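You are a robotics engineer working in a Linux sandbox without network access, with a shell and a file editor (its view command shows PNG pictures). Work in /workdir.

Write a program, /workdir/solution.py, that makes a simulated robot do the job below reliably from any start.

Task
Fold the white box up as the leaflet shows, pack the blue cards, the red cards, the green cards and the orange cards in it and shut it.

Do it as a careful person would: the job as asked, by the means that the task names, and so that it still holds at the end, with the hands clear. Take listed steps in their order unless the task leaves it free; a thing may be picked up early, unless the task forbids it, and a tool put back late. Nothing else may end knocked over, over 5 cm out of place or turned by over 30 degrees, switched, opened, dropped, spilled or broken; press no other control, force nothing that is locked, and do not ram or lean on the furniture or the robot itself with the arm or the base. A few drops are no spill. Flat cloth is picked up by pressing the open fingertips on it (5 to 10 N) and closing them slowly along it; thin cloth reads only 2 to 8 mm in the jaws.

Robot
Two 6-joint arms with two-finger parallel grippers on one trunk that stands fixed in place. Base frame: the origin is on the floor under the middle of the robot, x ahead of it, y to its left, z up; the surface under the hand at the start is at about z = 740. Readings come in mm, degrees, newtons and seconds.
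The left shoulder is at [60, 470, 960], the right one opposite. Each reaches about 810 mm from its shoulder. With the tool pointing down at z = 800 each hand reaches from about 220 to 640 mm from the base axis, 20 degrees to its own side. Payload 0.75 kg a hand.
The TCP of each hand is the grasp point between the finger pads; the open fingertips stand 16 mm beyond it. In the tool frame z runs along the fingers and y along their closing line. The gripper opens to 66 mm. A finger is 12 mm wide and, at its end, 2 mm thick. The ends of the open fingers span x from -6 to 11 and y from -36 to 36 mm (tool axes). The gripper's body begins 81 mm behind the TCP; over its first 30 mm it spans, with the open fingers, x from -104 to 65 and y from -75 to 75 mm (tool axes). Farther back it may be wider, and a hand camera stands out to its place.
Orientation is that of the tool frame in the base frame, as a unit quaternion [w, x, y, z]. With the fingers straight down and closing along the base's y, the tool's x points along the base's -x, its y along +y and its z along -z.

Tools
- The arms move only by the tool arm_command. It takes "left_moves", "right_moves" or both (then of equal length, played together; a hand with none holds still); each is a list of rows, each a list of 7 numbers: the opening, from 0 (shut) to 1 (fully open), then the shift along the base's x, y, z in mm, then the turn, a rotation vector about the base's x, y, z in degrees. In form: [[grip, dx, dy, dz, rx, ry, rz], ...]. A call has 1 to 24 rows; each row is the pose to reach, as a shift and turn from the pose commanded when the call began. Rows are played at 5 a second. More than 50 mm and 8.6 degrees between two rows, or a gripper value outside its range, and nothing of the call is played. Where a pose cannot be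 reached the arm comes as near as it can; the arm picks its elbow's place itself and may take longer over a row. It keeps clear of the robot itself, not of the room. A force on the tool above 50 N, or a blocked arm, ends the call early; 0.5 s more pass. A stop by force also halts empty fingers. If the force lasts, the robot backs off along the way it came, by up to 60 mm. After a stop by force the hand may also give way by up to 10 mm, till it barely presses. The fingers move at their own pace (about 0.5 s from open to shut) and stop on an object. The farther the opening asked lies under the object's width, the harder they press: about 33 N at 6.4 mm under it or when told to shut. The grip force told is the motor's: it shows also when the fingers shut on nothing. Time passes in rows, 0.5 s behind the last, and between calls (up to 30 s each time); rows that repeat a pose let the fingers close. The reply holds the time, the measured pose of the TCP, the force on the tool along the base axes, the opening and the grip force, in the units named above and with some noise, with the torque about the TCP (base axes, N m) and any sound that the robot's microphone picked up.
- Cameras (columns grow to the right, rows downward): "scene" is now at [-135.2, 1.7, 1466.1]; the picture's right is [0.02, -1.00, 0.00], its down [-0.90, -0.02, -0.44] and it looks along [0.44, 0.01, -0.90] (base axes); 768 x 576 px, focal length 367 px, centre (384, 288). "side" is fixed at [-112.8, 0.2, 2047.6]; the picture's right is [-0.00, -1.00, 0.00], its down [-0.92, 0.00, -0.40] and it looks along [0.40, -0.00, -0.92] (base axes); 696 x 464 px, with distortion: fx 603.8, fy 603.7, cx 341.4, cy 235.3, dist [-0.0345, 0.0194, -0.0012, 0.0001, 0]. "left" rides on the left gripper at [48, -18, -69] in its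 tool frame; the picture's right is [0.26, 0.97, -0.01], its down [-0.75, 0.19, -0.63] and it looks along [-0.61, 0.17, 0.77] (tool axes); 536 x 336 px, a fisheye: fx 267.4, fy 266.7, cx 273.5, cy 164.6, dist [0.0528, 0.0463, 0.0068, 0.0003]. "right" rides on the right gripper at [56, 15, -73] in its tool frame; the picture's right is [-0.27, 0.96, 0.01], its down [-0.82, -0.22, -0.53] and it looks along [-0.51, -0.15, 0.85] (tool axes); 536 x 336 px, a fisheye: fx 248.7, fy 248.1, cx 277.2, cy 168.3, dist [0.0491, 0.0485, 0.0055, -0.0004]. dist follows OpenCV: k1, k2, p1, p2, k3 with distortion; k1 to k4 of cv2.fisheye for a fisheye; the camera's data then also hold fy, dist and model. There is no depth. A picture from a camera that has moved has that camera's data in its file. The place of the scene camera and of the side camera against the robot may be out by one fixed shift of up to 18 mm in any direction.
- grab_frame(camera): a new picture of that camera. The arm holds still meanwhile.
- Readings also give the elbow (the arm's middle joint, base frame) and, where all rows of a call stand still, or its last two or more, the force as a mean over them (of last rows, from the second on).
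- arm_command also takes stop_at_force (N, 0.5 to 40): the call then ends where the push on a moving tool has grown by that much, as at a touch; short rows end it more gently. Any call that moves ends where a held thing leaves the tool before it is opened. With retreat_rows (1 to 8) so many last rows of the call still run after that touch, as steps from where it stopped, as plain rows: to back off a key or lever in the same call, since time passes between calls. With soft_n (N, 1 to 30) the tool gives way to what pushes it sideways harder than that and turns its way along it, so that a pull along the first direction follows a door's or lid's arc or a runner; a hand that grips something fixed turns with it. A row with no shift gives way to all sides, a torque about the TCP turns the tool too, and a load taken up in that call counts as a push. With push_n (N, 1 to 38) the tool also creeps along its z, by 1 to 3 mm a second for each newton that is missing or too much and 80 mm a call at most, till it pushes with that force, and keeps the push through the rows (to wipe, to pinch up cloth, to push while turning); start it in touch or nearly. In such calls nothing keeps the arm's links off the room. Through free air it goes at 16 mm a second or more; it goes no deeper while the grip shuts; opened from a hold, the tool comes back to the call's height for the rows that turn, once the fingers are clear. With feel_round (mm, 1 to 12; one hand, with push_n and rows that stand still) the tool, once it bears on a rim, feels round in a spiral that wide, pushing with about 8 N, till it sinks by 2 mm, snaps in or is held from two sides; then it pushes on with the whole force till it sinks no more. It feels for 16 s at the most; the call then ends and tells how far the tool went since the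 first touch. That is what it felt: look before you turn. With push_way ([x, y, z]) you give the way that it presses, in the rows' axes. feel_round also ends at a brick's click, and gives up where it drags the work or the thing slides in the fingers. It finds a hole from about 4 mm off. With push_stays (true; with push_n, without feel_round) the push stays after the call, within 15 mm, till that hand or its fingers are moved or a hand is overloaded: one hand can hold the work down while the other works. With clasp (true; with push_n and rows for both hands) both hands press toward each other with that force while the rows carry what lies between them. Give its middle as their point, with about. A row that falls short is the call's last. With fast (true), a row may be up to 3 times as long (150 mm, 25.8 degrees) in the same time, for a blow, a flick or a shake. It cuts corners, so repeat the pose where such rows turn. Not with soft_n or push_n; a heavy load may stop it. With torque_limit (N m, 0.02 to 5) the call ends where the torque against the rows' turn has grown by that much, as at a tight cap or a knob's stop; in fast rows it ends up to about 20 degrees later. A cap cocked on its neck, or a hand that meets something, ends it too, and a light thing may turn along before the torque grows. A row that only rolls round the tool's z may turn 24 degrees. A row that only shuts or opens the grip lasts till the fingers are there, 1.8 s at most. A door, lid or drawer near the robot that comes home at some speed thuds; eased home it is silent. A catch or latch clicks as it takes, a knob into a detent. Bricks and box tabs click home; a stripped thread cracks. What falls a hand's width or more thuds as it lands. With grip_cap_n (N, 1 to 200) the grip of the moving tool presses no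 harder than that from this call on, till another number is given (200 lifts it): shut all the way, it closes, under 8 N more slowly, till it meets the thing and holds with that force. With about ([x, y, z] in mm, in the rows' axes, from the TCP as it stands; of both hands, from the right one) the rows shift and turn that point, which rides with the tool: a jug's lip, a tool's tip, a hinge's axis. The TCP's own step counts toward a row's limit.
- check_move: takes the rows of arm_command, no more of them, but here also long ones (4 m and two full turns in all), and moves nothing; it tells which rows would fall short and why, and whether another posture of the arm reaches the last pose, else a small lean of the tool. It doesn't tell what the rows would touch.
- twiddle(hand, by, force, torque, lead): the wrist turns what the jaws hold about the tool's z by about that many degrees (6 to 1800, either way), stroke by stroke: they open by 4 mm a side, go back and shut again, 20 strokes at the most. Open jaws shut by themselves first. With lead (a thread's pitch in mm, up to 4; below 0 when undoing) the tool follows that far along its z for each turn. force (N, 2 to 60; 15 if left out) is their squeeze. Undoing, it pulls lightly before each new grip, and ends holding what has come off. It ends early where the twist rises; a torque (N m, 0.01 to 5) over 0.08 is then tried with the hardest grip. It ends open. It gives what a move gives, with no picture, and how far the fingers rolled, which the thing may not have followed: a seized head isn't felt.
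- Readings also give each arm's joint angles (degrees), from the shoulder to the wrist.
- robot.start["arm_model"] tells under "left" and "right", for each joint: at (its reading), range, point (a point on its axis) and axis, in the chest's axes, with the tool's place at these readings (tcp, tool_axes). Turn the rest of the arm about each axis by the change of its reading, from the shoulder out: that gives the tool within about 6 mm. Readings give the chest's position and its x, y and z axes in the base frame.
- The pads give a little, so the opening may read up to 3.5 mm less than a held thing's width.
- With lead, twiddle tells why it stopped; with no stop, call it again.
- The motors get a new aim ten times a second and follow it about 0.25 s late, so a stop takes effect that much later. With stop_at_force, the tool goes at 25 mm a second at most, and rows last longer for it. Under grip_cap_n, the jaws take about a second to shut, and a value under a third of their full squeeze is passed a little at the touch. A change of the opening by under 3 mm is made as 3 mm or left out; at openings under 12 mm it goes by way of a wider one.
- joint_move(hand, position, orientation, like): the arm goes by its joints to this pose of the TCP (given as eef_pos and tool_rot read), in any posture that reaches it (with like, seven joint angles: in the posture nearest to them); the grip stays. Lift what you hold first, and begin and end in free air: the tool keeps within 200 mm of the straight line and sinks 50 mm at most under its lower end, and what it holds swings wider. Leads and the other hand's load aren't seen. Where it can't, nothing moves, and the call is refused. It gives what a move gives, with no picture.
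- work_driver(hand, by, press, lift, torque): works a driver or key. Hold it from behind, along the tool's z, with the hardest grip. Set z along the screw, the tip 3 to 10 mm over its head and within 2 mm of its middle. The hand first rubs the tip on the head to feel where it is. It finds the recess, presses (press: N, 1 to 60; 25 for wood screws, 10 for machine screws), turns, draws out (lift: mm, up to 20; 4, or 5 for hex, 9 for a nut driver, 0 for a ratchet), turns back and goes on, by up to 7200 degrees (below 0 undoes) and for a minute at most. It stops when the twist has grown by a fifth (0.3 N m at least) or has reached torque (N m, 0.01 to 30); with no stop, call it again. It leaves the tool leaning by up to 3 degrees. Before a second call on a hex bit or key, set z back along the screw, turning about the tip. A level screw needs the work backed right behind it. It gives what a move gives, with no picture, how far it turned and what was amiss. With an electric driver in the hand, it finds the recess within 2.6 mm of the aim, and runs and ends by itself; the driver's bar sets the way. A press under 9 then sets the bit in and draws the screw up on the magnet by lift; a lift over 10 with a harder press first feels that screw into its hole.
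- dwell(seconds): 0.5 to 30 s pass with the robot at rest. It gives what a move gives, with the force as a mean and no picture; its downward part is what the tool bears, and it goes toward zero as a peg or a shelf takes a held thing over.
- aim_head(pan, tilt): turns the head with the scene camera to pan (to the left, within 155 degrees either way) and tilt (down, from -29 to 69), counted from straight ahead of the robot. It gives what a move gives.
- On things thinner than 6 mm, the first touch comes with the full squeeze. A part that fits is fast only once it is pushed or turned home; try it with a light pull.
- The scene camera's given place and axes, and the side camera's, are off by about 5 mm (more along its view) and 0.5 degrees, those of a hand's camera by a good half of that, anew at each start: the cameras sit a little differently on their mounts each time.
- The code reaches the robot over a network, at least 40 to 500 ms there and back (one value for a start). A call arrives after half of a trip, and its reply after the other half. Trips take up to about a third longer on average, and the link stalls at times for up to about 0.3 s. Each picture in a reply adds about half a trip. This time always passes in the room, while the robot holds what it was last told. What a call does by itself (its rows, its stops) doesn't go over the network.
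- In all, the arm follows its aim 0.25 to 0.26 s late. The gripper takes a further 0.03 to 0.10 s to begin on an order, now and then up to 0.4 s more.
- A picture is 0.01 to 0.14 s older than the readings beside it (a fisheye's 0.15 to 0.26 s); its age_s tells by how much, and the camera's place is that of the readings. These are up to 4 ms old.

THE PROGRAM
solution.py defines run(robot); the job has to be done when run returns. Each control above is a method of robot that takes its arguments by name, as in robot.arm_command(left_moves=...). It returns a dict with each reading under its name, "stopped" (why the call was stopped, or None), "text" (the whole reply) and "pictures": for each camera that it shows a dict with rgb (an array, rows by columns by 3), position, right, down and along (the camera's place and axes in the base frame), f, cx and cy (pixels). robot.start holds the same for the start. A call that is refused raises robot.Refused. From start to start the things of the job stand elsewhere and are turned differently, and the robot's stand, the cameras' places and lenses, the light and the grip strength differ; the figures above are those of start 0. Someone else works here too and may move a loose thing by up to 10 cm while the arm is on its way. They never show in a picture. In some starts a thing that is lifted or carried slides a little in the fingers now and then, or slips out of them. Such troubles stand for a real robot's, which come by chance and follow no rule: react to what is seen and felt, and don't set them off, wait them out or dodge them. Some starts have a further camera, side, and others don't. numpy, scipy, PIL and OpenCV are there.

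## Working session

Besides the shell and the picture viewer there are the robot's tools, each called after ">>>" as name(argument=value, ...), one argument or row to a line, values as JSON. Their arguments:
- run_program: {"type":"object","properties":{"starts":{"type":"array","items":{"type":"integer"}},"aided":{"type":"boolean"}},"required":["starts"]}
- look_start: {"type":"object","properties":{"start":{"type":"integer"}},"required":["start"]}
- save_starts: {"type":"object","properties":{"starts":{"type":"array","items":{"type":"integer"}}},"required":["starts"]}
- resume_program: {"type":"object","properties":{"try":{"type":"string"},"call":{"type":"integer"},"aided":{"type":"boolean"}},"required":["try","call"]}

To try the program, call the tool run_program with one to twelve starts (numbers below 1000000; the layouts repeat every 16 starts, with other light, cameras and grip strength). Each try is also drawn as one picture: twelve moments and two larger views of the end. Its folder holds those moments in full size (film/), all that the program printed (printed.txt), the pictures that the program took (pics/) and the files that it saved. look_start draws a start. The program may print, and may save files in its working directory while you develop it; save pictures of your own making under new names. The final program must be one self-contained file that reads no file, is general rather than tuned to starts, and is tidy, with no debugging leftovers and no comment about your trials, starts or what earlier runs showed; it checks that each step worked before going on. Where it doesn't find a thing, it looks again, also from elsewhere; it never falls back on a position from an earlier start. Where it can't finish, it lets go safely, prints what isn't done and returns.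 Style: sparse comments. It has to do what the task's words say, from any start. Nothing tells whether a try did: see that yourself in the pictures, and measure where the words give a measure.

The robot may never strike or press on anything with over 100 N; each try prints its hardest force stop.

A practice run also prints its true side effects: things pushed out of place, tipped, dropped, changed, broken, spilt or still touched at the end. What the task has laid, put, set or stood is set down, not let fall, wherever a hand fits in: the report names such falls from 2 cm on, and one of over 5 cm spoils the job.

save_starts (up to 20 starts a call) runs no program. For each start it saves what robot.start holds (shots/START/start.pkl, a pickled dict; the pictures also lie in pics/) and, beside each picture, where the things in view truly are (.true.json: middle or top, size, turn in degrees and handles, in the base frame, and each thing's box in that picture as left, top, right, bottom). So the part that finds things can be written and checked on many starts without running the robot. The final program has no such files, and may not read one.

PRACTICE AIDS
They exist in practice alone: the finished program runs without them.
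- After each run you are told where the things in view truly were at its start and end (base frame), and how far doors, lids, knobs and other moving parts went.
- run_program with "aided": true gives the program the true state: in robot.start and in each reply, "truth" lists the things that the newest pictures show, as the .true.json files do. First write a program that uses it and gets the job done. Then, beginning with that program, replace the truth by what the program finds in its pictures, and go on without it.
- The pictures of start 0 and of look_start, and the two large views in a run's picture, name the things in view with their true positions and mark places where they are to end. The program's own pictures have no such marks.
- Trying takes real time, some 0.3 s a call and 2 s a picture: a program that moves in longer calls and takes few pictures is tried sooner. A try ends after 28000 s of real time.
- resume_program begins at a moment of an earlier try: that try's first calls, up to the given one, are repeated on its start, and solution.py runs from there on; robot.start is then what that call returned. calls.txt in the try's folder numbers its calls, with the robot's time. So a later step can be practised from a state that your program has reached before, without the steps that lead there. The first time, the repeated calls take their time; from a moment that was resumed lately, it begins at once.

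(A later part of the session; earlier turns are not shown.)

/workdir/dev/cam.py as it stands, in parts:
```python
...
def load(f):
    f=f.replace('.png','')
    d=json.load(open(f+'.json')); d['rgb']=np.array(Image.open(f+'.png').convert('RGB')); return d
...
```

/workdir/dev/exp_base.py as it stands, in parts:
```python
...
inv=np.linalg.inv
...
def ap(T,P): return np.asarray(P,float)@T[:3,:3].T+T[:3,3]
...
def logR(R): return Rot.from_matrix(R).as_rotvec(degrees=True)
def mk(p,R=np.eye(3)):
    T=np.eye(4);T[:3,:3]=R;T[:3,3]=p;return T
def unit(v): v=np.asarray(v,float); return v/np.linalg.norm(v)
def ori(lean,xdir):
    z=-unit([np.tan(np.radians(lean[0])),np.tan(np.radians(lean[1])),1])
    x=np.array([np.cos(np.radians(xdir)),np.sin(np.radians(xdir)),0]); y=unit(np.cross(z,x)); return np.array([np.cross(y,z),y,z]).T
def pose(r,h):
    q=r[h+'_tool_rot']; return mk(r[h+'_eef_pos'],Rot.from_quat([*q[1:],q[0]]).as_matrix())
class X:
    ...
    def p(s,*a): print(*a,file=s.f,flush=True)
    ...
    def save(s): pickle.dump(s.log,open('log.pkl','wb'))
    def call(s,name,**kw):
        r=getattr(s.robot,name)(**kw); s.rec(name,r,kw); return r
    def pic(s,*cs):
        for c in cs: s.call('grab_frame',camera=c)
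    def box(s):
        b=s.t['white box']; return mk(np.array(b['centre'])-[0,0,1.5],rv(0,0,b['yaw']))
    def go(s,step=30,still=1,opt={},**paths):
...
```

```bash
cd /workdir; d=$(ls -d runs/* | tail -1); ls $d $d/pics | tr '\n' ' '; cat $d/log.txt
```

```text
runs/003_start0: calls.txt film film.png log.pkl log.txt pics printed.txt solution.py  runs/003_start0/pics: 000_left.json 000_left.png 000_right.json 000_right.png 000_scene.json 000_scene.png 000_side.json 000_side.png 005_scene.json 005_scene.png 006_right.json 006_right.png 007_left.json 007_left.png 015_right.json 015_right.png 021_right.json 021_right.png 028_right.json 028_right.png 029_scene.json 029_scene.png 039_right.json 039_right.png 040_scene.json 040_scene.png 044_right.json 044_right.png 045_scene.json 045_scene.png 3 above cmd [-50.  30.  30.] got [-49.2  34.4  33.8] F [ 1.7 -1.2  2.3] box [396.0, -119.0, 742.0] -13.0 0 {}
3 above cmd [172. -20.  30.] got [170.6 -20.3  32.2] F [0.1 0.4 2.4] box [396.0, -119.0, 742.0] -13.0 0 {}
7 down cmd [-50.  30.  15.] got [-51.   35.9  16.3] F [-1.8  2.4  3.3] box [396.0, -119.0, 742.0] -13.0 0 {}
7 down cmd [172. -20.  15.] got [170.5 -20.2  17.9] F [0.6 0.2 2.1] box [396.0, -119.0, 742.0] -13.0 0 {}
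8 down cmd [-50.  30.   5.] got [-49.9  34.5  12.7] F [-3.2  3.4  6.9] box [396.0, -120.0, 742.0] -13.0 0 {}
8 down cmd [172. -20.   5.] got [170.3 -20.1   7.9] F [-0.   1.   2.1] box [396.0, -120.0, 742.0] -13.0 0 {}
9 down cmd [-50.  30.  -0.] got [-49.4  33.4  12.5] F [-6.4  8.4 11.9] box [396.0, -121.0, 742.0] -13.0 0 {}
9 down cmd [172. -20.  -0.] got [170.3 -20.4   2.5] F [-0.5  0.5  2.6] box [396.0, -121.0, 742.0] -13.0 0 {}
10 down cmd [-50.  30.  -5.] got [-47.6  31.1  12.5] F [-7.2  9.7 17.7] box [397.0, -124.0, 742.0] -13.0 0 {}
10 down cmd [172. -20.  -5.] got [170.6 -20.2   2.2] F [-3.  -3.4  8.7] box [397.0, -124.0, 742.0] -13.0 0 {}
11 down cmd [-50.  30. -10.] got [-46.9  29.8  12.7] F [-8.1 10.3 19.7] box [398.0, -125.0, 742.0] -13.0 0 {}
11 down cmd [172. -20.  -5.] got [170.7 -20.2   2.1] F [-3.3 -3.2  7.8] box [398.0, -125.0, 742.0] -13.0 0 {}
12 down cmd [-50.  30. -15.] got [-45.5  27.6  12.6] F [-8.2 11.4 22.7] box [399.0, -128.0, 742.0] -13.0 0 {}
12 down cmd [172. -20.  -5.] got [170.7 -20.2   2.1] F [-2.8 -3.4  7.7] box [399.0, -128.0, 742.0] -13.0 0 {}
14 in cmd [160. -20.  -3.] got [168.  -22.5   2.2] F [10.5  7.1  2.7] box [399.0, -128.0, 742.0] -13.0 0 {}
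15 in cmd [150. -20.  -3.] got [162.6 -26.    2.1] F [11.3  6.6  3.2] box [399.0, -129.0, 742.0] -13.0 0 {}
16 in cmd [145. -20.  -3.] got [161.  -27.8   2.2] F [12.6  5.4  0.8] box [399.0, -129.0, 742.0] -13.0 0 {}
17 in cmd [140. -20.  -3.] got [160.1 -30.6   2. ] F [14.7  6.1  1. ] box [398.0, -130.0, 742.0] -14.0 0 {}
19 arc cmd [139.5 -20.    6.3] got [158.5 -34.8   2.2] F [12.9  3.6 -4.1] box [396.0, -132.0, 742.0] -15.0 0 {}
20 arc cmd [137.9 -20.   12.3] got [156.8 -38.3   5.6] F [13.3  3.  -4.8] box [394.0, -133.0, 742.0] -15.0 0 {'right side': 4.1}
21 arc cmd [135.4 -20.   18. ] got [155.3 -40.6   9.1] F [14.2  2.7 -5.7] box [393.0, -134.0, 742.0] -16.0 0 {'right side': 8.5}
22 arc cmd [130.  -20.   25.5] got [153.2 -43.4  18.3] F [15.5  1.4 -4.2] box [392.0, -135.0, 744.0] -16.0 1 {'right side': 13.0, 'left side': 1.2}
23 arc cmd [123.  -20.   31.2] got [149.9 -46.8  25.3] F [16.8  0.1 -4.4] box [390.0, -136.0, 745.0] -17.0 2 {'right side': 19.7, 'left side': 1.6}
26 over cmd [110. -20.  28.] got [144.3 -50.3  27.5] F [15.7  0.8 -0.6] box [388.0, -137.0, 742.0] -18.0 0 {'right side': 31.5, 'left side': 1.3}
27 over cmd [160. -20.  28.] got [153.7 -22.2  27.5] F [-6.7 -4.9  1.6] box [388.0, -138.0, 742.0] -18.0 0 {'right side': 10.2, 'left side': 1.3}
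28 over cmd [ 95. -20.  28.] got [ 93.3 -27.2  18.7] F [ 5.5  4.9 -3.8] box [389.0, -138.0, 742.0] -18.0 0 {'right side': 10.2, 'left side': 1.3}
29 over cmd [150. -20.  28.] got [144.4 -22.2  28. ] F [-7.1 -5.5  2.1] box [389.0, -138.0, 742.0] -18.0 0 {'right side': 10.2, 'left side': 1.3}
30 over cmd [ 80. -20.  28.] got [ 78.3 -26.4  19.3] F [ 5.3  5.5 -3.7] box [389.0, -138.0, 742.0] -18.0 0 {'right side': 10.2, 'left side': 1.3}
31 over cmd [140. -20.  28.] got [133.2 -21.8  27.6] F [-5.9 -5.1  1.4] box [389.0, -139.0, 742.0] -18.0 0 {'right side': 10.2, 'left side': 1.3}
32 over cmd [ 70. -20.  28.] got [ 69.1 -26.5  20.1] F [ 6.   4.4 -4.1] box [389.0, -139.0, 742.0] -18.0 0 {'left side': 1.3, 'right side': 10.2}
35 over cmd [130. -20.  28.] got [124.2 -21.5  28.5] F [-6.5 -5.1  1.3] box [389.0, -139.0, 742.0] -18.0 0 {'right side': 10.2, 'left side': 1.3}
36 dwell cmd [130. -20.  28.] got [124.2 -21.5  28.5] F [-5.5 -4.2  1. ] box [389.0, -139.0, 742.0] -18.0 0 {'right side': 10.2, 'left side': 1.3}
```

```bash
cd /workdir; cat > m <<'E'
#!/usr/bin/env python3
import sys,glob,os
from PIL import Image, ImageDraw
a=sys.argv[1:]
d=sorted(glob.glob('/workdir/runs/'+(a[0]+'_*' if a[0]!='.' else '*')))[-1]
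cols=int(a[1]); w=int(a[2]); h=w*336//536
fs=[]
for x in a[3:]:
    fs+=sorted(glob.glob(d+('/pics/%03d_*.png'%int(x) if x.isdigit() else '/'+x)))
W=Image.new('RGB',(cols*w,((len(fs)+cols-1)//cols)*h))
crop=eval(os.environ.get('CROP','(200,170,600,420)'))
for k,f in enumerate(fs):
    im=Image.open(f).convert('RGB'); n=os.path.basename(f)
    if im.size==(768,576): im=im.crop(crop)
    elif im.size==(696,464): im=im.crop((200,130,540,343))
    elif im.size==(536,336): im=im.rotate(180)
    im=im.resize((w,h),Image.LANCZOS); ImageDraw.Draw(im).text((3,3),n,fill=(255,255,0))
    W.paste(im,((k%cols)*w,(k//cols)*h))
W.save('/workdir/pics/a.png')
E
chmod +x m; ./m . 3 536 5 7 15 21 28 29
```

```text
(no output)
```

View /workdir/pics/a.png

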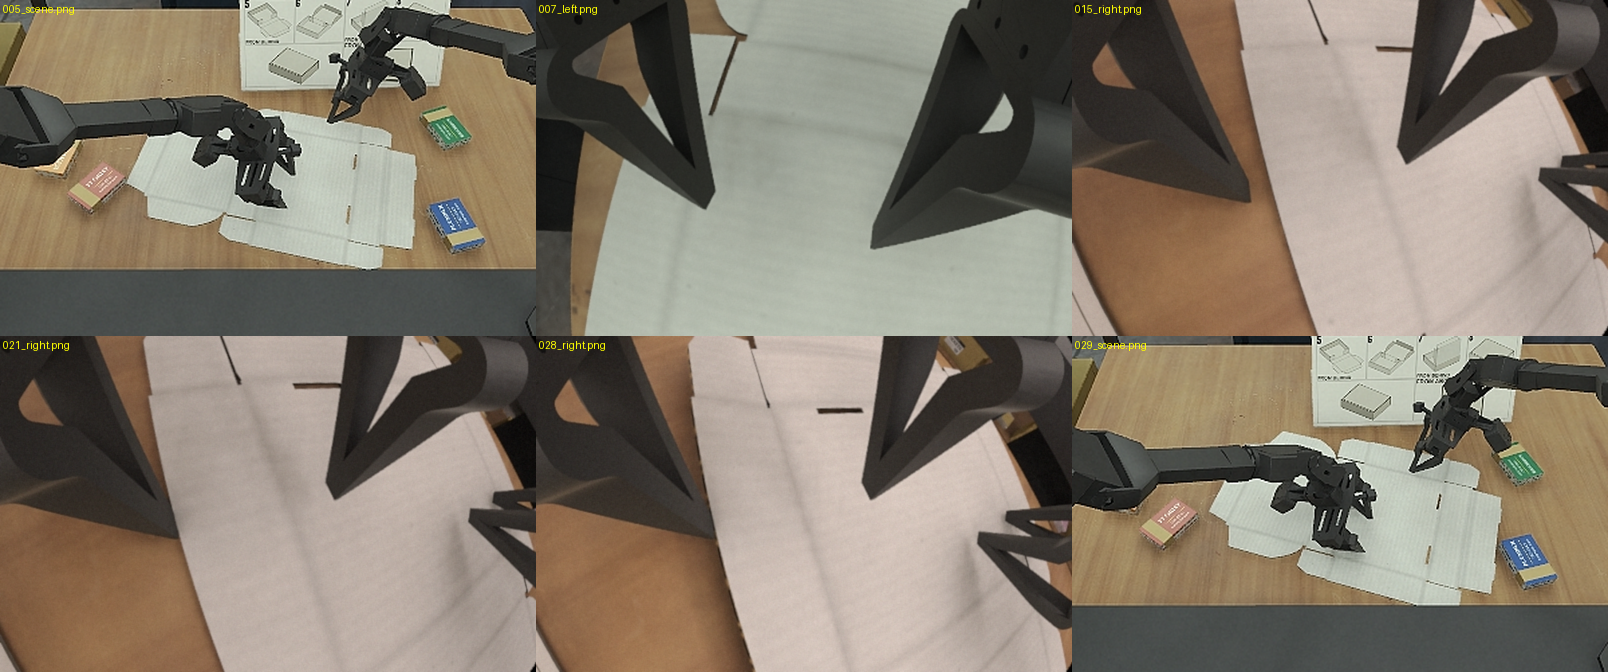

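```bash
cd /workdir/dev; cat > kin.py <<'E'
from exp_base import *
J6=[0,1,3,4,5,6]
class Kin:
    def __init__(s,start,h):
        m=start['arm_model'][h]; c=np.array(start['chest position'])
        s.q0=np.array(m['at'])[J6]; s.P=np.array(m['point'])[J6]+c; s.A=np.array([unit(m['axis'][j]) for j in J6])
        U,_,V=np.linalg.svd(np.array(m['tool_axes']).T); s.T0=mk(m['tcp']+c,U@V); s.rng=np.array(m['range'])[J6]
    def fk(s,q,jac=False):
        R=np.eye(3);t=np.zeros(3);A=[];P=[]
        Rs=Rot.from_rotvec(s.A*(q-s.q0)[:,None],degrees=True).as_matrix()
        for j in range(6):
            A.append(R@s.A[j]);P.append(R@s.P[j]+t)
            R=R@Rs[j]; t=P[-1]-R@s.P[j]
        T=mk(t,R)@s.T0
        if not jac: return T
        A=np.array(A);P=np.array(P)
        return T,np.r_[np.cross(A,T[:3,3]-P).T,A.T]
    def ik(s,T,q):
        q=np.array(q,float)
        for i in range(30):
            C,J=s.fk(q,True); e=np.r_[T[:3,3]-C[:3,3],np.radians(logR(T[:3,:3]@C[:3,:3].T))]
            d=np.degrees(np.linalg.solve(J,e)); q+=d*min(1,15/(abs(d).max()+1e-9))
            if abs(d).max()<1e-3: break
        return q
E
python3 - <<'E'
from kin import *
np.set_printoptions(precision=2)
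L=pickle.load(open('../runs/003_start0/log.pkl','rb'))
for h in H:
    k=Kin(L[0]['r'],h); D=[];TAU=[];E=[]
    for l in L:
        if l['name']!='arm_command': continue
        r=l['r']; q=np.array(r[h+'_joint angles'])[J6]; T,J=k.fk(q,True); M=pose(r,h)
        qc=k.ik(l['cmd'][h],q)
        tau=J[:3].T@r[h+'_ft_force']/1000+J[3:].T@r[h+'_wrist_torque']
        E.append(np.r_[T[:3,3]-M[:3,3],logR(T[:3,:3]@M[:3,:3].T)])
        if h+'_moves' in l['kw']: print(h[0],q.round(0),q-qc,tau)
        D.append(q-qc);TAU.append(tau)
    D=np.array(D);TAU=np.array(TAU)
    print('fk err',np.abs(E).max(0))
    print([np.polyfit(np.radians(D[:,j]),TAU[:,j],1).round(2).tolist() for j in range(6)])
print(L[4]['r']['text'][:300], L[4]['r'].keys())
E
```

```text
l [ 56.  43.  64.  22.  51. 122.] [ 0.31 -0.44 -0.29 -2.73  0.67  2.45] [-0.6  -1.27 -1.07 -0.02 -0.36 -0.04]
l [ 56.  50.  68.  26.  40. 116.] [ 0.31 -1.    0.65 -3.25 -0.07  3.43] [-0.28 -1.68 -1.37  0.12 -0.45  0.02]
l [ 56.  52.  68.  27.  39. 114.] [ 0.31 -0.87  0.87 -3.37  0.17  3.53] [-0.18 -1.35 -0.05  0.04  0.38  0.06]
l [ 56.  52.  68.  28.  38. 114.] [ 0.31 -1.63  1.04 -3.29  0.12  3.72] [ 0.17 -3.   -0.48  0.27  0.76  0.1 ]
l [ 56.  53.  68.  28.  38. 114.] [ 0.31 -2.02  1.06 -3.2   0.33  3.82] [-0.28 -4.75 -0.08  0.21  1.63  0.08]
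l [ 56.  53.  68.  28.  38. 113.] [ 0.31 -2.32  0.69 -3.02  0.53  3.92] [-0.44 -7.91 -1.46  0.47  1.69  0.11]
l [ 56.  53.  68.  29.  38. 113.] [ 0.31 -2.83  0.75 -2.83  0.51  3.91] [-0.19 -8.88 -1.73  0.61  1.88  0.13]
l [ 56.  53.  67.  29.  37. 112.] [ 0.31 -3.15  0.52 -2.74  0.59  4.  ] [ -0.58 -10.5   -2.43   0.75   1.9    0.2 ]
fk err [0.7  0.68 0.92 0.12 0.13 0.16]
[[71.13, -0.35], [234.4, 2.14], [125.23, -3.48], [56.84, 3.39], [91.42, 0.76], [10.76, -0.55]]
r [ 24.  43.  62.  24.  75. 123.] [ 0.67  0.74 -1.6  -1.83  2.31  1.24] [ 1.66  0.65  2.46  0.03  1.98 -0.05]
r [ 24.  50.  66.  26.  64. 118.] [ 0.67  0.05 -1.17 -2.2   1.46  2.04] [ 0.12 -1.27 -0.68  0.17  0.03  0.05]
r [ 24.  51.  66.  26.  62. 117.] [ 0.67 -0.02 -1.14 -2.32  1.51  2.12] [-0.15 -1.12 -0.63  0.14  0.01  0.07]
r [ 24.  52.  66.  26.  61. 117.] [ 0.67 -0.02 -1.09 -2.3   1.53  2.29] [ 0.43 -1.12 -0.62  0.26  0.07  0.04]
r [ 24.  53.  66.  26.  61. 116.] [ 0.67 -0.08 -1.03 -2.34  1.48  2.27] [ 0.36 -1.25 -0.52  0.27  0.18  0.09]
r [ 24.  53.  66.  26.  61. 116.] [ 0.57 -0.55 -0.86 -2.19  1.72  2.25] [-0.21 -3.85 -0.87  0.24  0.87  0.08]
r [ 24.  53.  66.  26.  61. 116.] [ 0.57 -0.55 -0.86 -2.19  1.72  2.25] [ 0.   -3.32 -0.56  0.13  0.93  0.03]
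r [ 24.  53.  66.  26.  61. 116.] [ 0.57 -0.55 -0.86 -2.19  1.72  2.25] [-0.29 -3.32 -0.63  0.11  0.84  0.07]
r [ 24.  51.  70.  27.  58. 115.] [-0.2  -0.11 -1.35 -1.96  0.66  1.76] [-1.19 -4.1  -5.15  0.46 -2.57 -0.18]
r [ 24.  50.  72.  28.  56. 115.] [-0.68  0.02 -1.49 -2.2   0.67  1.97] [-1.75 -4.43 -5.48  0.32 -2.7  -0.16]
r [ 24.  49.  74.  28.  55. 115.] [-1.02 -0.   -1.61 -2.37  0.34  2.02] [-2.81 -3.18 -4.97  0.05 -2.88 -0.06]
r [ 24.  49.  75.  28.  54. 115.] [-1.37  0.06 -1.79 -2.66  0.21  2.16] [-3.31 -3.67 -5.77 -0.07 -3.32 -0.09]
r [ 24.  48.  75.  27.  54. 115.] [-1.6   0.82 -1.43 -2.83 -0.17  1.76] [-3.62 -0.66 -3.67 -0.51 -3.09 -0.07]
r [ 24.  48.  76.  27.  55. 116.] [-1.81  1.02 -1.28 -2.97  0.08  1.88] [-3.97 -0.18 -3.4  -0.63 -3.05 -0.03]
r [ 24.  47.  77.  27.  55. 116.] [-2.09  1.2  -1.15 -3.08 -0.01  1.85] [-4.4   0.27 -3.3  -0.81 -3.17 -0.01]
r [ 24.  45.  78.  27.  55. 117.] [-2.48  1.04 -1.15 -3.15  0.13  1.92] [-5.25 -0.39 -3.7  -1.01 -3.2  -0.04]
r [ 24.  44.  80.  26.  55. 117.] [-3.09  0.98 -1.32 -3.35  0.44  1.9 ] [-6.14 -0.1  -3.58 -1.28 -3.18 -0.02]
r [ 24.  42.  83.  27.  53. 117.] [-3.87  0.43 -1.45 -3.63  0.46  2.27] [-5.46 -1.96 -4.51 -0.97 -3.09 -0.03]
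r [ 25.  48.  71.  26.  61. 117.] [ 0.7  -0.28  0.06 -1.97  1.14  1.57] [ 0.73  0.42  2.15 -0.14  1.51 -0.02]
r [ 29.  41.  87.  29.  52. 117.] [ 0.14  1.09 -0.75 -2.69  1.44  2.47] [-0.53  0.67 -1.64  0.03 -1.32 -0.03]
r [ 26.  46.  74.  27.  60. 117.] [ 0.72 -0.31  0.02 -2.12  1.21  1.79] [ 0.73  0.36  2.39 -0.16  1.71  0.01]
r [ 30.  39.  90.  29.  50. 117.] [ 0.2   1.05 -0.85 -2.79  1.45  2.52] [-0.3   0.5  -1.86  0.12 -1.36 -0.06]
r [ 26.  45.  77.  27.  58. 117.] [ 0.83 -0.41  0.22 -2.18  1.02  1.98] [ 0.47  0.53  2.21 -0.18  1.44  0.02]
r [ 31.  38.  92.  30.  49. 117.] [ 0.14  1.1  -0.96 -2.94  1.49  2.53] [-0.91  0.65 -1.76 -0.12 -1.44 -0.13]
r [ 27.  44.  79.  27.  57. 117.] [ 0.82 -0.27 -0.15 -2.25  1.28  2.14] [ 0.77  0.63  2.41 -0.19  1.52 -0.01]
fk err [0.55 0.43 0.53 0.15 0.17 0.12]
[[91.26, -0.79], [85.64, -1.55], [215.68, 2.1], [45.24, 1.83], [137.52, -3.36], [2.58, -0.11]]
taken dict_keys(['stopped', 'text', 'taken', 'truth', 'pictures'])
```

```bash
cd /workdir
cat > dev/e2.py <<'E'
def main(x):
    B=x.box(); rng=np.random.default_rng(int(B[0,3]))
    K={h:Kin(x.r,h) for h in H}
    x.call('aim_head',pan=0,tilt=52)
    park={'left':mk((300,380,1000),ori((0,0),180)),'right':mk((300,-380,1000),ori((0,0),180))}
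    x.go(**{h:[(park[h],1)] for h in H})
    x.pic('scene')
    x.p(x.call('check_move',left_moves=[[1,900,0,0,0,0,0]])['text'])
    x.p(x.call('check_move',left_moves=[[1,0,0,0,0,0,0]])['text'])
    for h,sg in zip(H,(1,-1)):
        k=K[h];n=0;q=np.array(x.r[h+'_joint angles'])[J6]
        while n<16:
            R=ori((rng.uniform(-35,15),sg*rng.uniform(-5,40)),180+sg*rng.uniform(-110,100))
            T=mk(ap(B,(rng.uniform(-130,130),rng.uniform(-150,290),rng.uniform(55,130))),R)
            q1=k.ik(T,q)
            if np.abs(k.fk(q1)-T).max()>.1 or q1[2]<30 or q1[4]<25 or (q1<k.rng[:,0]+8).any() or (q1>k.rng[:,1]-8).any(): continue
            n+=1
            s=rng.choice([-1,1],6)*[2,2,3,4,4,4]
            x.go(still=2,**{h:[(k.fk(q+(q1+s-q)*t)@mk((0,0,-160*t*(1-t))),1) for t in np.linspace(0,1,9)[1:]]+[(k.fk(q1+s*t),1) for t in (1,.66,.33,0)]})
            x.pic(h)
            x.go(still=2,**{h:[(k.fk(q1-s*t),1) for t in (.5,1,1,.66,.33,0)]})
            x.pic(h)
            q=q1
        q1=k.ik(park[h],k.q0)
        x.go(**{h:[(k.fk(q+(q1-q)*t),1) for t in np.linspace(0,1,9)[1:]]})
        for g in (.5,0):
            x.go(still=4,**{h:[(park[h],g)]}); x.pic(h)
E
cat > mkexp <<'E'
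#!/bin/bash
cd /workdir; (cat dev/exp_base.py; grep -v '^from exp_base' dev/kin.py; cat dev/$1.py) > solution.py
E
chmod +x mkexp; ./mkexp e2
```

```text
(no output)
```

>>> run_program(
  starts=[0,3,12],
  aided=true,
)

```text
start 0: the program ran to its end; ended at 276 s after 153 calls; force stops 0; side effects: none; picture: runs/004_start0/film.png
truly, at the start (base frame, mm): white box middle [396.0, -119.0, 742.0], turned -13.0 degrees; blue cards middle [296.0, -354.0, 750.0], turned 15.0 degrees; white box inside top [396.0, -117.0, 743.0], turned -13.0 degrees; red cards middle [373.0, 264.0, 750.0], turned -36.0 degrees; green cards middle [515.0, -391.0, 750.0], turned -160.0 degrees; orange cards middle [445.0, 348.0, 750.0], turned 169.0 degrees; white box right front ear middle [498.0, -254.0, 742.0], turned to -0.0 degrees (shut 90.0, open 0.0); white box wall top middle [365.0, -250.0, 742.0], turned to -0.0 degrees (shut 90.0, open 0.0); white box inner wall middle [358.0, -276.0, 742.0], turned to -0.0 degrees (shut 90.0, open 0.0); white box front wall middle [371.0, -222.0, 742.0], turned to -0.0 degrees (shut 90.0, open 0.0); white box left lid wing middle [327.0, 114.0, 742.0], turned to 0.0 degrees (shut 90.0, open 0.0); white box left back ear middle [293.0, 14.0, 742.0], turned to 0.0 degrees (shut 90.0, open 0.0); white box right side middle [523.0, -149.0, 742.0], turned to 0.0 degrees (shut 90.0, open 0.0); white box lid middle [444.0, 83.0, 742.0], turned to 0.0 degrees (shut 90.0, open 0.0); white box back wall middle [420.0, -16.0, 742.0], turned to -0.0 degrees (shut 90.0, open 0.0); white box lid flap middle [466.0, 177.0, 742.0], turned to 0.0 degrees (shut 90.0, open 0.0)
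truly, at the end (base frame, mm): white box middle [396.0, -126.0, 742.0], turned -13.0 degrees; blue cards middle [296.0, -354.0, 750.0], turned 15.0 degrees; white box inside top [396.0, -124.0, 743.0], turned -13.0 degrees; red cards middle [373.0, 264.0, 750.0], turned -36.0 degrees; green cards middle [515.0, -391.0, 750.0], turned -160.0 degrees; orange cards middle [445.0, 348.0, 750.0], turned 169.0 degrees; white box inner wall middle [360.0, -283.0, 742.0], turned to -0.0 degrees (shut 90.0, open 0.0); white box wall top middle [366.0, -257.0, 742.0], turned to -0.0 degrees (shut 90.0, open 0.0); white box front wall middle [372.0, -230.0, 742.0], turned to 0.0 degrees (shut 90.0, open 0.0); white box left front ear middle [244.0, -202.0, 742.0], turned to 0.0 degrees (shut 90.0, open 0.0); white box right front ear middle [500.0, -260.0, 742.0], turned to 0.0 degrees (shut 90.0, open 0.0); white box lid flap middle [463.0, 170.0, 742.0], turned to 0.0 degrees (shut 90.0, open 0.0); white box left lid wing middle [325.0, 106.0, 742.0], turned to 0.0 degrees (shut 90.0, open 0.0); white box left side middle [268.0, -97.0, 742.0], turned to 0.0 degrees (shut 90.0, open 0.0); white box right side middle [524.0, -155.0, 742.0], turned to 0.0 degrees (shut 90.0, open 0.0); white box lid middle [442.0, 76.0, 742.0], turned to 0.0 degrees (shut 90.0, open 0.0)
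truly, parts that move: white box right front ear turns from 90 (shut) to 0 (open) degrees: -0 at the start, -0 to -0 on the way, 0 at the end; white box wall top turns from 90 (shut) to 0 (open) degrees: -0 at the start, -0 to -0 on the way, -0 at the end; white box inner wall turns from 90 (shut) to 0 (open) degrees: -0 at the start, -0 to -0 on the way, -0 at the end; white box front wall turns from 90 (shut) to 0 (open) degrees: -0 at the start, -0 to -0 on the way, 0 at the end; white box left lid wing turns from 90 (shut) to 0 (open) degrees: 0 at the start, 0 to 0 on the way, 0 at the end; white box left back ear turns from 90 (shut) to 0 (open) degrees: 0 at the start, 0 to 0 on the way, 0 at the end; white box right side turns from 90 (shut) to 0 (open) degrees: 0 at the start, 0 to 0 on the way, 0 at the end; white box lid turns from 90 (shut) to 0 (open) degrees: 0 at the start, 0 to 0 on the way, 0 at the end

start 3: the program ran to its end; ended at 261 s after 153 calls; force stops 0; side effects: none; picture: runs/004_start3/film.png
truly, at the start (base frame, mm): white box middle [355.0, -21.0, 732.0], turned 6.0 degrees; blue cards middle [334.0, -354.0, 740.0], turned 179.0 degrees; white box inside top [355.0, -20.0, 733.0], turned 6.0 degrees; red cards middle [536.0, -380.0, 740.0], turned -41.0 degrees; green cards middle [339.0, 376.0, 740.0], turned -173.0 degrees; orange cards middle [569.0, 236.0, 740.0], turned -164.0 degrees; white box inner wall middle [373.0, -182.0, 732.0], turned to -0.0 degrees (shut 90.0, open 0.0); white box wall top middle [370.0, -155.0, 732.0], turned to -0.0 degrees (shut 90.0, open 0.0); white box right front ear middle [497.0, -113.0, 732.0], turned to -0.0 degrees (shut 90.0, open 0.0); white box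 front wall middle [367.0, -127.0, 732.0], turned to -0.0 degrees (shut 90.0, open 0.0); white box left back ear middle [213.0, 69.0, 732.0], turned to 0.0 degrees (shut 90.0, open 0.0); white box left front ear middle [237.0, -143.0, 732.0], turned to -0.0 degrees (shut 90.0, open 0.0); white box back wall middle [344.0, 84.0, 732.0], turned to -0.0 degrees (shut 90.0, open 0.0); white box left lid wing middle [212.0, 174.0, 732.0], turned to 0.0 degrees (shut 90.0, open 0.0); white box lid middle [332.0, 185.0, 732.0], turned to 0.0 degrees (shut 90.0, open 0.0); white box right side middle [486.0, -7.0, 732.0], turned to 0.0 degrees (shut 90.0, open 0.0)
truly, at the end (base frame, mm): white box middle [359.0, -12.0, 732.0], turned 6.0 degrees; blue cards middle [334.0, -354.0, 740.0], turned 179.0 degrees; white box inside top [359.0, -10.0, 733.0], turned 6.0 degrees; red cards middle [536.0, -380.0, 740.0], turned -41.0 degrees; green cards middle [339.0, 376.0, 740.0], turned -173.0 degrees; orange cards middle [569.0, 236.0, 740.0], turned -164.0 degrees; white box lid flap middle [327.0, 290.0, 732.0], turned to -0.0 degrees (shut 90.0, open 0.0); white box inner wall middle [376.0, -172.0, 732.0], turned to 0.0 degrees (shut 90.0, open 0.0); white box lid middle [337.0, 194.0, 732.0], turned to 0.0 degrees (shut 90.0, open 0.0); white box wall top middle [373.0, -145.0, 732.0], turned to 0.0 degrees (shut 90.0, open 0.0); white box left lid wing middle [217.0, 185.0, 732.0], turned to 0.0 degrees (shut 90.0, open 0.0); white box left front ear middle [240.0, -132.0, 732.0], turned to -0.0 degrees (shut 90.0, open 0.0); white box right lid wing middle [457.0, 210.0, 732.0], turned to 0.0 degrees (shut 90.0, open 0.0); white box front wall middle [370.0, -117.0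, 732.0], turned to -0.0 degrees (shut 90.0, open 0.0); white box back wall middle [348.0, 94.0, 732.0], turned to -0.0 degrees (shut 90.0, open 0.0); white box left back ear middle [218.0, 80.0, 732.0], turned to 0.0 degrees (shut 90.0, open 0.0)
truly, parts that move: white box inner wall turns from 90 (shut) to 0 (open) degrees: -0 at the start, -0 to -0 on the way, 0 at the end; white box wall top turns from 90 (shut) to 0 (open) degrees: -0 at the start, -0 to -0 on the way, 0 at the end; white box right front ear turns from 90 (shut) to 0 (open) degrees: -0 at the start, -0 to -0 on the way, -0 at the end; white box front wall turns from 90 (shut) to 0 (open) degrees: -0 at the start, -0 to -0 on the way, -0 at the end; white box left back ear turns from 90 (shut) to 0 (open) degrees: 0 at the start, 0 to 0 on the way, 0 at the end; white box left front ear turns from 90 (shut) to 0 (open) degrees: -0 at the start, -0 to -0 on the way, -0 at the end; white box back wall turns from 90 (shut) to 0 (open) degrees: -0 at the start, -0 to -0 on the way, -0 at the end; white box left lid wing turns from 90 (shut) to 0 (open) degrees: 0 at the start, 0 to 0 on the way, 0 at the end

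start 12: the program ran to its end; ended at 299 s after 149 calls; force stops 0; side effects: none; picture: runs/004_start12/film.png
truly, at the start (base frame, mm): white box middle [401.0, -1.0, 742.0], turned 7.0 degrees; blue cards middle [533.0, 395.0, 749.0], turned 81.0 degrees; white box inside top [401.0, 0.0, 743.0], turned 7.0 degrees; red cards middle [432.0, -282.0, 749.0], turned 125.0 degrees; green cards middle [311.0, 410.0, 749.0], turned -127.0 degrees; orange cards middle [641.0, -221.0, 749.0], turned -64.0 degrees; white box lid flap middle [362.0, 300.0, 742.0], turned to 0.0 degrees (shut 90.0, open 0.0); white box right lid wing middle [494.0, 223.0, 742.0], turned to 0.0 degrees (shut 90.0, open 0.0); white box lid middle [374.0, 204.0, 742.0], turned to 0.0 degrees (shut 90.0, open 0.0); white box back wall middle [387.0, 104.0, 742.0], turned to -0.0 degrees (shut 90.0, open 0.0); white box right back ear middle [517.0, 120.0, 742.0], turned to 0.0 degrees (shut 90.0, open 0.0); white box left lid wing middle [254.0, 192.0, 742.0], turned to 0.0 degrees (shut 90.0, open 0.0); white box left side middle [271.0, -18.0, 742.0], turned to 0.0 degrees (shut 90.0, open 0.0); white box left front ear middle [285.0, -125.0, 742.0], turned to -0.0 degrees (shut 90.0, open 0.0); white box front wall middle [415.0, -107.0, 742.0], turned to -0.0 degrees (shut 90.0, open 0.0); white box wall top middle [418.0, -135.0, 742.0], turned to -0.0 degrees (shut 90.0, open 0.0)
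truly, at the end (base frame, mm): white box middle [402.0, 1.0, 742.0], turned 7.0 degrees; blue cards middle [533.0, 395.0, 749.0], turned 81.0 degrees; white box inside top [401.0, 2.0, 743.0], turned 7.0 degrees; red cards middle [432.0, -282.0, 749.0], turned 125.0 degrees; green cards middle [311.0, 410.0, 749.0], turned -127.0 degrees; orange cards middle [641.0, -221.0, 749.0], turned -64.0 degrees; white box lid flap middle [362.0, 302.0, 742.0], turned to 0.0 degrees (shut 90.0, open 0.0); white box lid middle [375.0, 206.0, 742.0], turned to 0.0 degrees (shut 90.0, open 0.0); white box left lid wing middle [255.0, 194.0, 742.0], turned to 0.0 degrees (shut 90.0, open 0.0); white box right lid wing middle [494.0, 225.0, 742.0], turned to 0.0 degrees (shut 90.0, open 0.0); white box inner wall middle [422.0, -159.0, 742.0], turned to -0.0 degrees (shut 90.0, open 0.0); white box left front ear middle [285.0, -123.0, 742.0], turned to 0.0 degrees (shut 90.0, open 0.0); white box wall top middle [419.0, -132.0, 742.0], turned to -0.0 degrees (shut 90.0, open 0.0); white box back wall middle [388.0, 106.0, 742.0], turned to -0.0 degrees (shut 90.0, open 0.0); white box left back ear middle [258.0, 89.0, 742.0], turned to 0.0 degrees (shut 90.0, open 0.0); white box front wall middle [415.0, -105.0, 742.0], turned to 0.1 degrees (shut 90.0, open 0.0)
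truly, parts that move: white box lid flap turns from 90 (shut) to 0 (open) degrees: 0 at the start, 0 to 0 on the way, 0 at the end; white box right lid wing turns from 90 (shut) to 0 (open) degrees: 0 at the start, 0 to 0 on the way, 0 at the end; white box lid turns from 90 (shut) to 0 (open) degrees: 0 at the start, 0 to 0 on the way, 0 at the end; white box back wall turns from 90 (shut) to 0 (open) degrees: -0 at the start, -0 to -0 on the way, -0 at the end; white box right back ear turns from 90 (shut) to 0 (open) degrees: 0 at the start, 0 to 0 on the way, 0 at the end; white box left lid wing turns from 90 (shut) to 0 (open) degrees: 0 at the start, 0 to 0 on the way, 0 at the end; white box left side turns from 90 (shut) to 0 (open) degrees: 0 at the start, 0 to 0 on the way, 0 at the end; white box left front ear turns from 90 (shut) to 0 (open) degrees: -0 at the start, -0 to -0 on the way, 0 at the end
```

```bash
cd /workdir; for d in $(ls -d runs/* | tail -3); do echo $d; cut -c1-500 $d/log.txt | head; ls -la $d/log.pkl; done; df -h . | tail -1
```

```text
runs/004_start0
left hand would fall short: row 1 (row 1: the arm is stretched; short by 590.0 mm and 0.0 degrees; no clear posture reaches the last pose from here)
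every row is in reach
-rw-r--r-- 1 agent agent 42241067 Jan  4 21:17 runs/004_start0/log.pkl
runs/004_start12
left hand would fall short: row 1 (row 1: the arm is stretched; short by 590.0 mm and 0.0 degrees; no clear posture reaches the last pose from here)
every row is in reach
-rw-r--r-- 1 agent agent 42217451 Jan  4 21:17 runs/004_start12/log.pkl
runs/004_start3
left hand would fall short: row 1 (row 1: the arm is stretched; short by 589.0 mm and 0.0 degrees; no clear posture reaches the last pose from here)
every row is in reach
  !! None ["left hand out of reach, approached as far as the arm can: row 16 (row 16: the arm would meet the robot's body; short by 14.0 mm and 5.0 degrees)"]
  !! None ["left hand out of reach, approached as far as the arm can: row 1 (row 1: the arm would meet the robot's body; short by 15.0 mm and 4.0 degrees)"]
-rw-r--r-- 1 agent agent 42243203 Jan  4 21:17 runs/004_start3/log.pkl
/dev/vda        252G  1.7G   80G   2% /
```

```bash
cd /workdir/dev; python3 - <<'E'
from kin import *
np.set_printoptions(precision=2)
for s in (0,12):
  L=pickle.load(open(f'../runs/004_start{s}/log.pkl','rb'))
  for h in H:
    k=Kin(L[0]['r'],h); D=[]
    for i,l in enumerate(L):
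        if l['name']=='grab_frame' and l['kw']['camera']==h:
            r=L[i-1]['r']; q=np.array(r[h+'_joint angles'])[J6]; M=pose(r,h); qm=k.ik(M,q); T,J=k.fk(q,True)
            qc=k.ik(l['cmd'][h],q)
            tau=J[:3].T@r[h+'_ft_force']/1000+J[3:].T@r[h+'_wrist_torque']
            D.append(np.r_[q,qm-qc,tau,M[:3,3]-l['cmd'][h][:3,3],logR(M[:3,:3]@l['cmd'][h][:3,:3].T),qm-q])
    D=np.array(D)[:32]; m=(D[::2]+D[1::2])/2; d=(D[::2]-D[1::2])/2
    print(s,h,'dead',abs(d[:,6:12]).mean(0),abs(d[:,6:12]).std(0),'tau',(d[:,12:18]*np.sign(d[:,6:12])).mean(0),(d[:,12:18]*np.sign(d[:,6:12])).std(0),'fk',abs(D[:,24:]).max(0))
    print(' start rot',logR(pose(L[0]['r'],h)[:3,:3]@ori((0,0),180).T))
    if s==0:
      for a in m[::2]: print('  ',a[:6].round(0),a[6:12],a[18:24].round(1))
    else: print(m[:,6:12].mean(0),m[:,6:12].std(0),m[:,18:24].mean(0),m[:,18:24].std(0))
E
```

```text
0 left dead [0.29 0.75 0.52 0.17 0.17 0.27] [0.07 0.14 0.18 0.11 0.12 0.14] tau [ 0.08  0.27  1.93  0.07 -0.77  0.06] [0.48 1.1  0.83 0.17 1.34 0.03] fk [0.06 0.11 0.19 0.17 0.23 0.19]
 start rot [ 1.15  0.92 -0.34]
   [ 64.  35.  85. -17.  52. 131.] [ 0.52  0.03  0.56 -1.45  0.88  1.22] [-2.8  4.7 -2.7  1.6 -0.5  0.2]
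   [52. 54. 53. 10. 80. 44.] [-0.04 -0.84  2.62  0.14 -1.35  0.14] [-3.7  4.7 -4.5  0.3  0.3  0.4]
   [29. 38. 81. 36. 62. 19.] [-0.09 -0.66  1.98  0.71 -0.95 -0.14] [-4.9  2.7 -2.9 -0.1  0.6  0.8]
   [ 66.  35.  91. -39.  49.   6.] [-0.48 -0.45  0.58  2.53 -0.13 -2.56] [-3.1  4.6 -2.4  0.5  2.  -0.3]
   [ 31.  57.  40.  24.  82. -10.] [-0.36  0.06  1.4   1.12 -0.05 -0.25] [-3.9  2.6 -6.4 -0.3  1.7  0.3]
   [ 43.  43.  63.  -8.  71. -26.] [-0.52  0.75 -0.55  1.8   1.4  -1.22] [-3.3  2.3 -5.4  0.   2.4  0. ]
   [ 54.  44.  68.  -8.  50. 126.] [ 0.49  0.21  0.57 -1.8   0.86  1.63] [-3.6  4.8 -6.   1.9 -0.1  0.5]
   [ 36.  60.  44.  14.  83. 133.] [ 0.45  0.42  0.21 -1.43  0.78  1.1 ] [-4.4  3.5 -5.9  2.2  0.5  0.1]
0 right dead [0.29 0.73 0.41 0.22 0.21 0.36] [0.1  0.12 0.15 0.15 0.1  0.24] tau [ 0.29  0.58  1.22 -0.03 -0.25  0.05] [0.4  0.69 0.76 0.12 0.93 0.05] fk [0.11 0.13 0.22 0.23 0.21 0.21]
 start rot [-0.57  1.15  0.11]
   [ 32.  56.  49.  16.  80. 107.] [ 0.35  0.91 -0.49 -1.48  1.13  1.06] [-3.3 -3.6 -7.6 -2.1  0.8  0. ]
   [36. 49. 59. 13. 57. 10.] [-0.1   0.3   1.12  0.27 -0.66 -0.2 ] [-2.6 -2.7 -9.2 -0.3  0.7 -0.1]
   [ 63.  60.  53. -25.  34. 137.] [ 0.41  1.2  -0.63 -1.51  2.31  1.34] [ -2.4  -5.8 -12.9  -2.6   0.2  -0.9]
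   [ 36.  52.  54.  11.  69. -13.] [-0.33  0.34  1.38  0.72 -0.71 -0.63] [ -3.2  -3.8 -10.3  -0.1   1.1  -0. ]
   [45. 25. 99. 16. 37. 98.] [ 0.57  0.39 -0.31 -3.36  1.1   3.49] [-2.3 -3.2 -4.6 -2.2  0.3 -0.5]
   [ 64.  10. 127. -28.  29. 122.] [ 0.72 -0.43  0.07 -1.94  1.79  2.08] [-1.  -3.5  2.3 -1.3 -0.8 -0.3]
   [ 38.  11. 144.  93.  25.   7.] [ 1.08 -1.69  0.21 -2.8  -2.1   4.54] [-1.4 -1.1  3.9 -1.4 -0.2 -0.9]
   [ 68.  20. 110. -32.  44.  77.] [ 0.24 -0.41  0.92 -1.04 -0.02  0.6 ] [-1.2 -3.8 -0.2 -0.5 -0.5  0.4]
12 left dead [0.3  0.68 0.41 0.14 0.15 0.33] [0.07 0.16 0.22 0.11 0.09 0.16] tau [0.26 0.68 1.47 0.1  0.28 0.07] [0.27 0.82 0.66 0.17 0.92 0.06] fk [0.07 0.08 0.2  0.26 0.17 0.26]
 start rot [ 0.46  1.15 -0.23]
[-0.22 -0.02  0.67  0.47 -0.04 -0.43] [0.34 0.55 0.51 1.23 0.68 1.35] [-2.31  3.43 -3.99  0.3   0.74  0.02] [1.16 1.19 4.8  0.52 0.75 0.32]
12 right dead [0.15 0.79 0.43 0.19 0.15 0.36] [0.05 0.1  0.15 0.1  0.11 0.09] tau [ 0.05  0.51  1.57  0.06 -0.55  0.06] [0.45 0.78 0.84 0.15 1.14 0.05] fk [0.1  0.1  0.17 0.17 0.18 0.18]
 start rot [-1.15  0.57  0.34]
[-0.13 -0.36  1.72  0.61 -0.32 -0.61] [0.39 0.33 0.77 1.53 0.94 1.42] [-4.25 -5.47 -6.04 -0.68  0.88  0.09] [0.94 0.76 2.5  0.65 0.87 0.38]
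```

```bash
cd /workdir/dev; cat > fitsag.py <<'E'
from kin import *
from scipy.optimize import least_squares
np.set_printoptions(precision=2)
def feats(k,q):
    T,J=k.fk(q,True); z=T[:3,2]; x=T[:3,0]
    w=T[:3,3]-200*z
    Jw=J[:3]+np.cross(J[3:].T,-200*z).T
    tz=-np.cross(J[3:].T,z)[:,2]; tx=-np.cross(J[3:].T,x)[:,2]
    return -Jw[2]/300,tz,tx
for s in (0,3,12):
  L=pickle.load(open(f'../runs/004_start{s}/log.pkl','rb'))
  for h in H:
    k=Kin(L[0]['r'],h); D=[]
    dR=pose(L[0]['r'],h)[:3,:3].T@ori((0,0),180)
    for i,l in enumerate(L):
        if 'out of reach' in l['r']['text'] and h=='left': break
        if l['name']=='grab_frame' and l['kw']['camera']==h:
            r=L[i-1]['r']; q=np.array(r[h+'_joint angles'])[J6]; M=pose(r,h); qm=k.ik(M,q); T,J=k.fk(q,True)
            C=l['cmd'][h]@mk((0,0,0),dR)
            D.append((qm-k.ik(C,q),np.degrees(inv(J)),*feats(k,q)))
    D=D[:min(32,len(D)//2*2)]
    d,Ji,w,tz,tx=[np.array(a) for a in zip(*D)]
    def res(p,full=False):
        e=d-Ji[:,:,:3]@p[:3]
        e[:,1]-=p[3]*(w[:,1]-w[:,2])+p[4]*w[:,2]+p[5]*tz[:,1]
        e[:,2]-=p[6]*w[:,2]+p[7]*tz[:,2]
        e[:,3]-=p[8]*tz[:,3]+p[10]*tx[:,3]; e[:,4]-=p[9]*tz[:,4]+p[11]*tx[:,4]; e[:,5]-=p[12]*tx[:,5]
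        return (e[::2]+e[1::2])/2
    o=least_squares(lambda p:res(p).ravel(),np.zeros(13))
    print(s,h,len(D),o.x,res(o.x).std(0), L[0]['r'][h+'_eef_pos'])
E
python3 fitsag.py
```

```text
0 left 32 [ 1.14 -0.27 11.57 -0.02  1.43  0.45  0.72 -0.57  0.51  0.46 -0.1  -0.04  0.44] [0.05 0.17 0.29 0.13 0.2  0.15] [346.0, 69.5, 999.9]
0 right 32 [ 1.44  0.79  8.77  1.05  0.44  0.22  0.69 -0.29  0.52  0.77  0.12  0.18 -0.03] [0.09 0.1  0.2  0.18 0.12 0.19] [448.8, -274.7, 973.9]
3 left 4 [ 0.1  -1.74  3.79  3.33 -2.6   0.74  1.15 -0.52  1.57  6.71  0.92 -0.85  0.57] [0. 0. 0. 0. 0. 0.] [270.5, 102.9, 1063.7]
3 right 32 [ 2.03  0.88  9.26  1.15  0.29  0.25  0.81 -0.23  0.41  0.35  0.15  0.05 -0.18] [0.09 0.14 0.22 0.18 0.17 0.23] [450.0, -269.3, 969.1]
12 left 32 [ 1.3   0.32  7.94  0.88  0.78  0.11  0.26  0.46  0.6  -0.17  0.08 -0.17 -0.33] [0.06 0.12 0.16 0.13 0.14 0.12] [428.5, 296.7, 996.2]
12 right 32 [ 0.74 -1.47  7.19  0.27  0.81  0.16  0.71  0.02  0.61  0.77  0.08 -0.06  0.04] [0.08 0.16 0.26 0.18 0.21 0.24] [280.4, -65.7, 1067.7]
```

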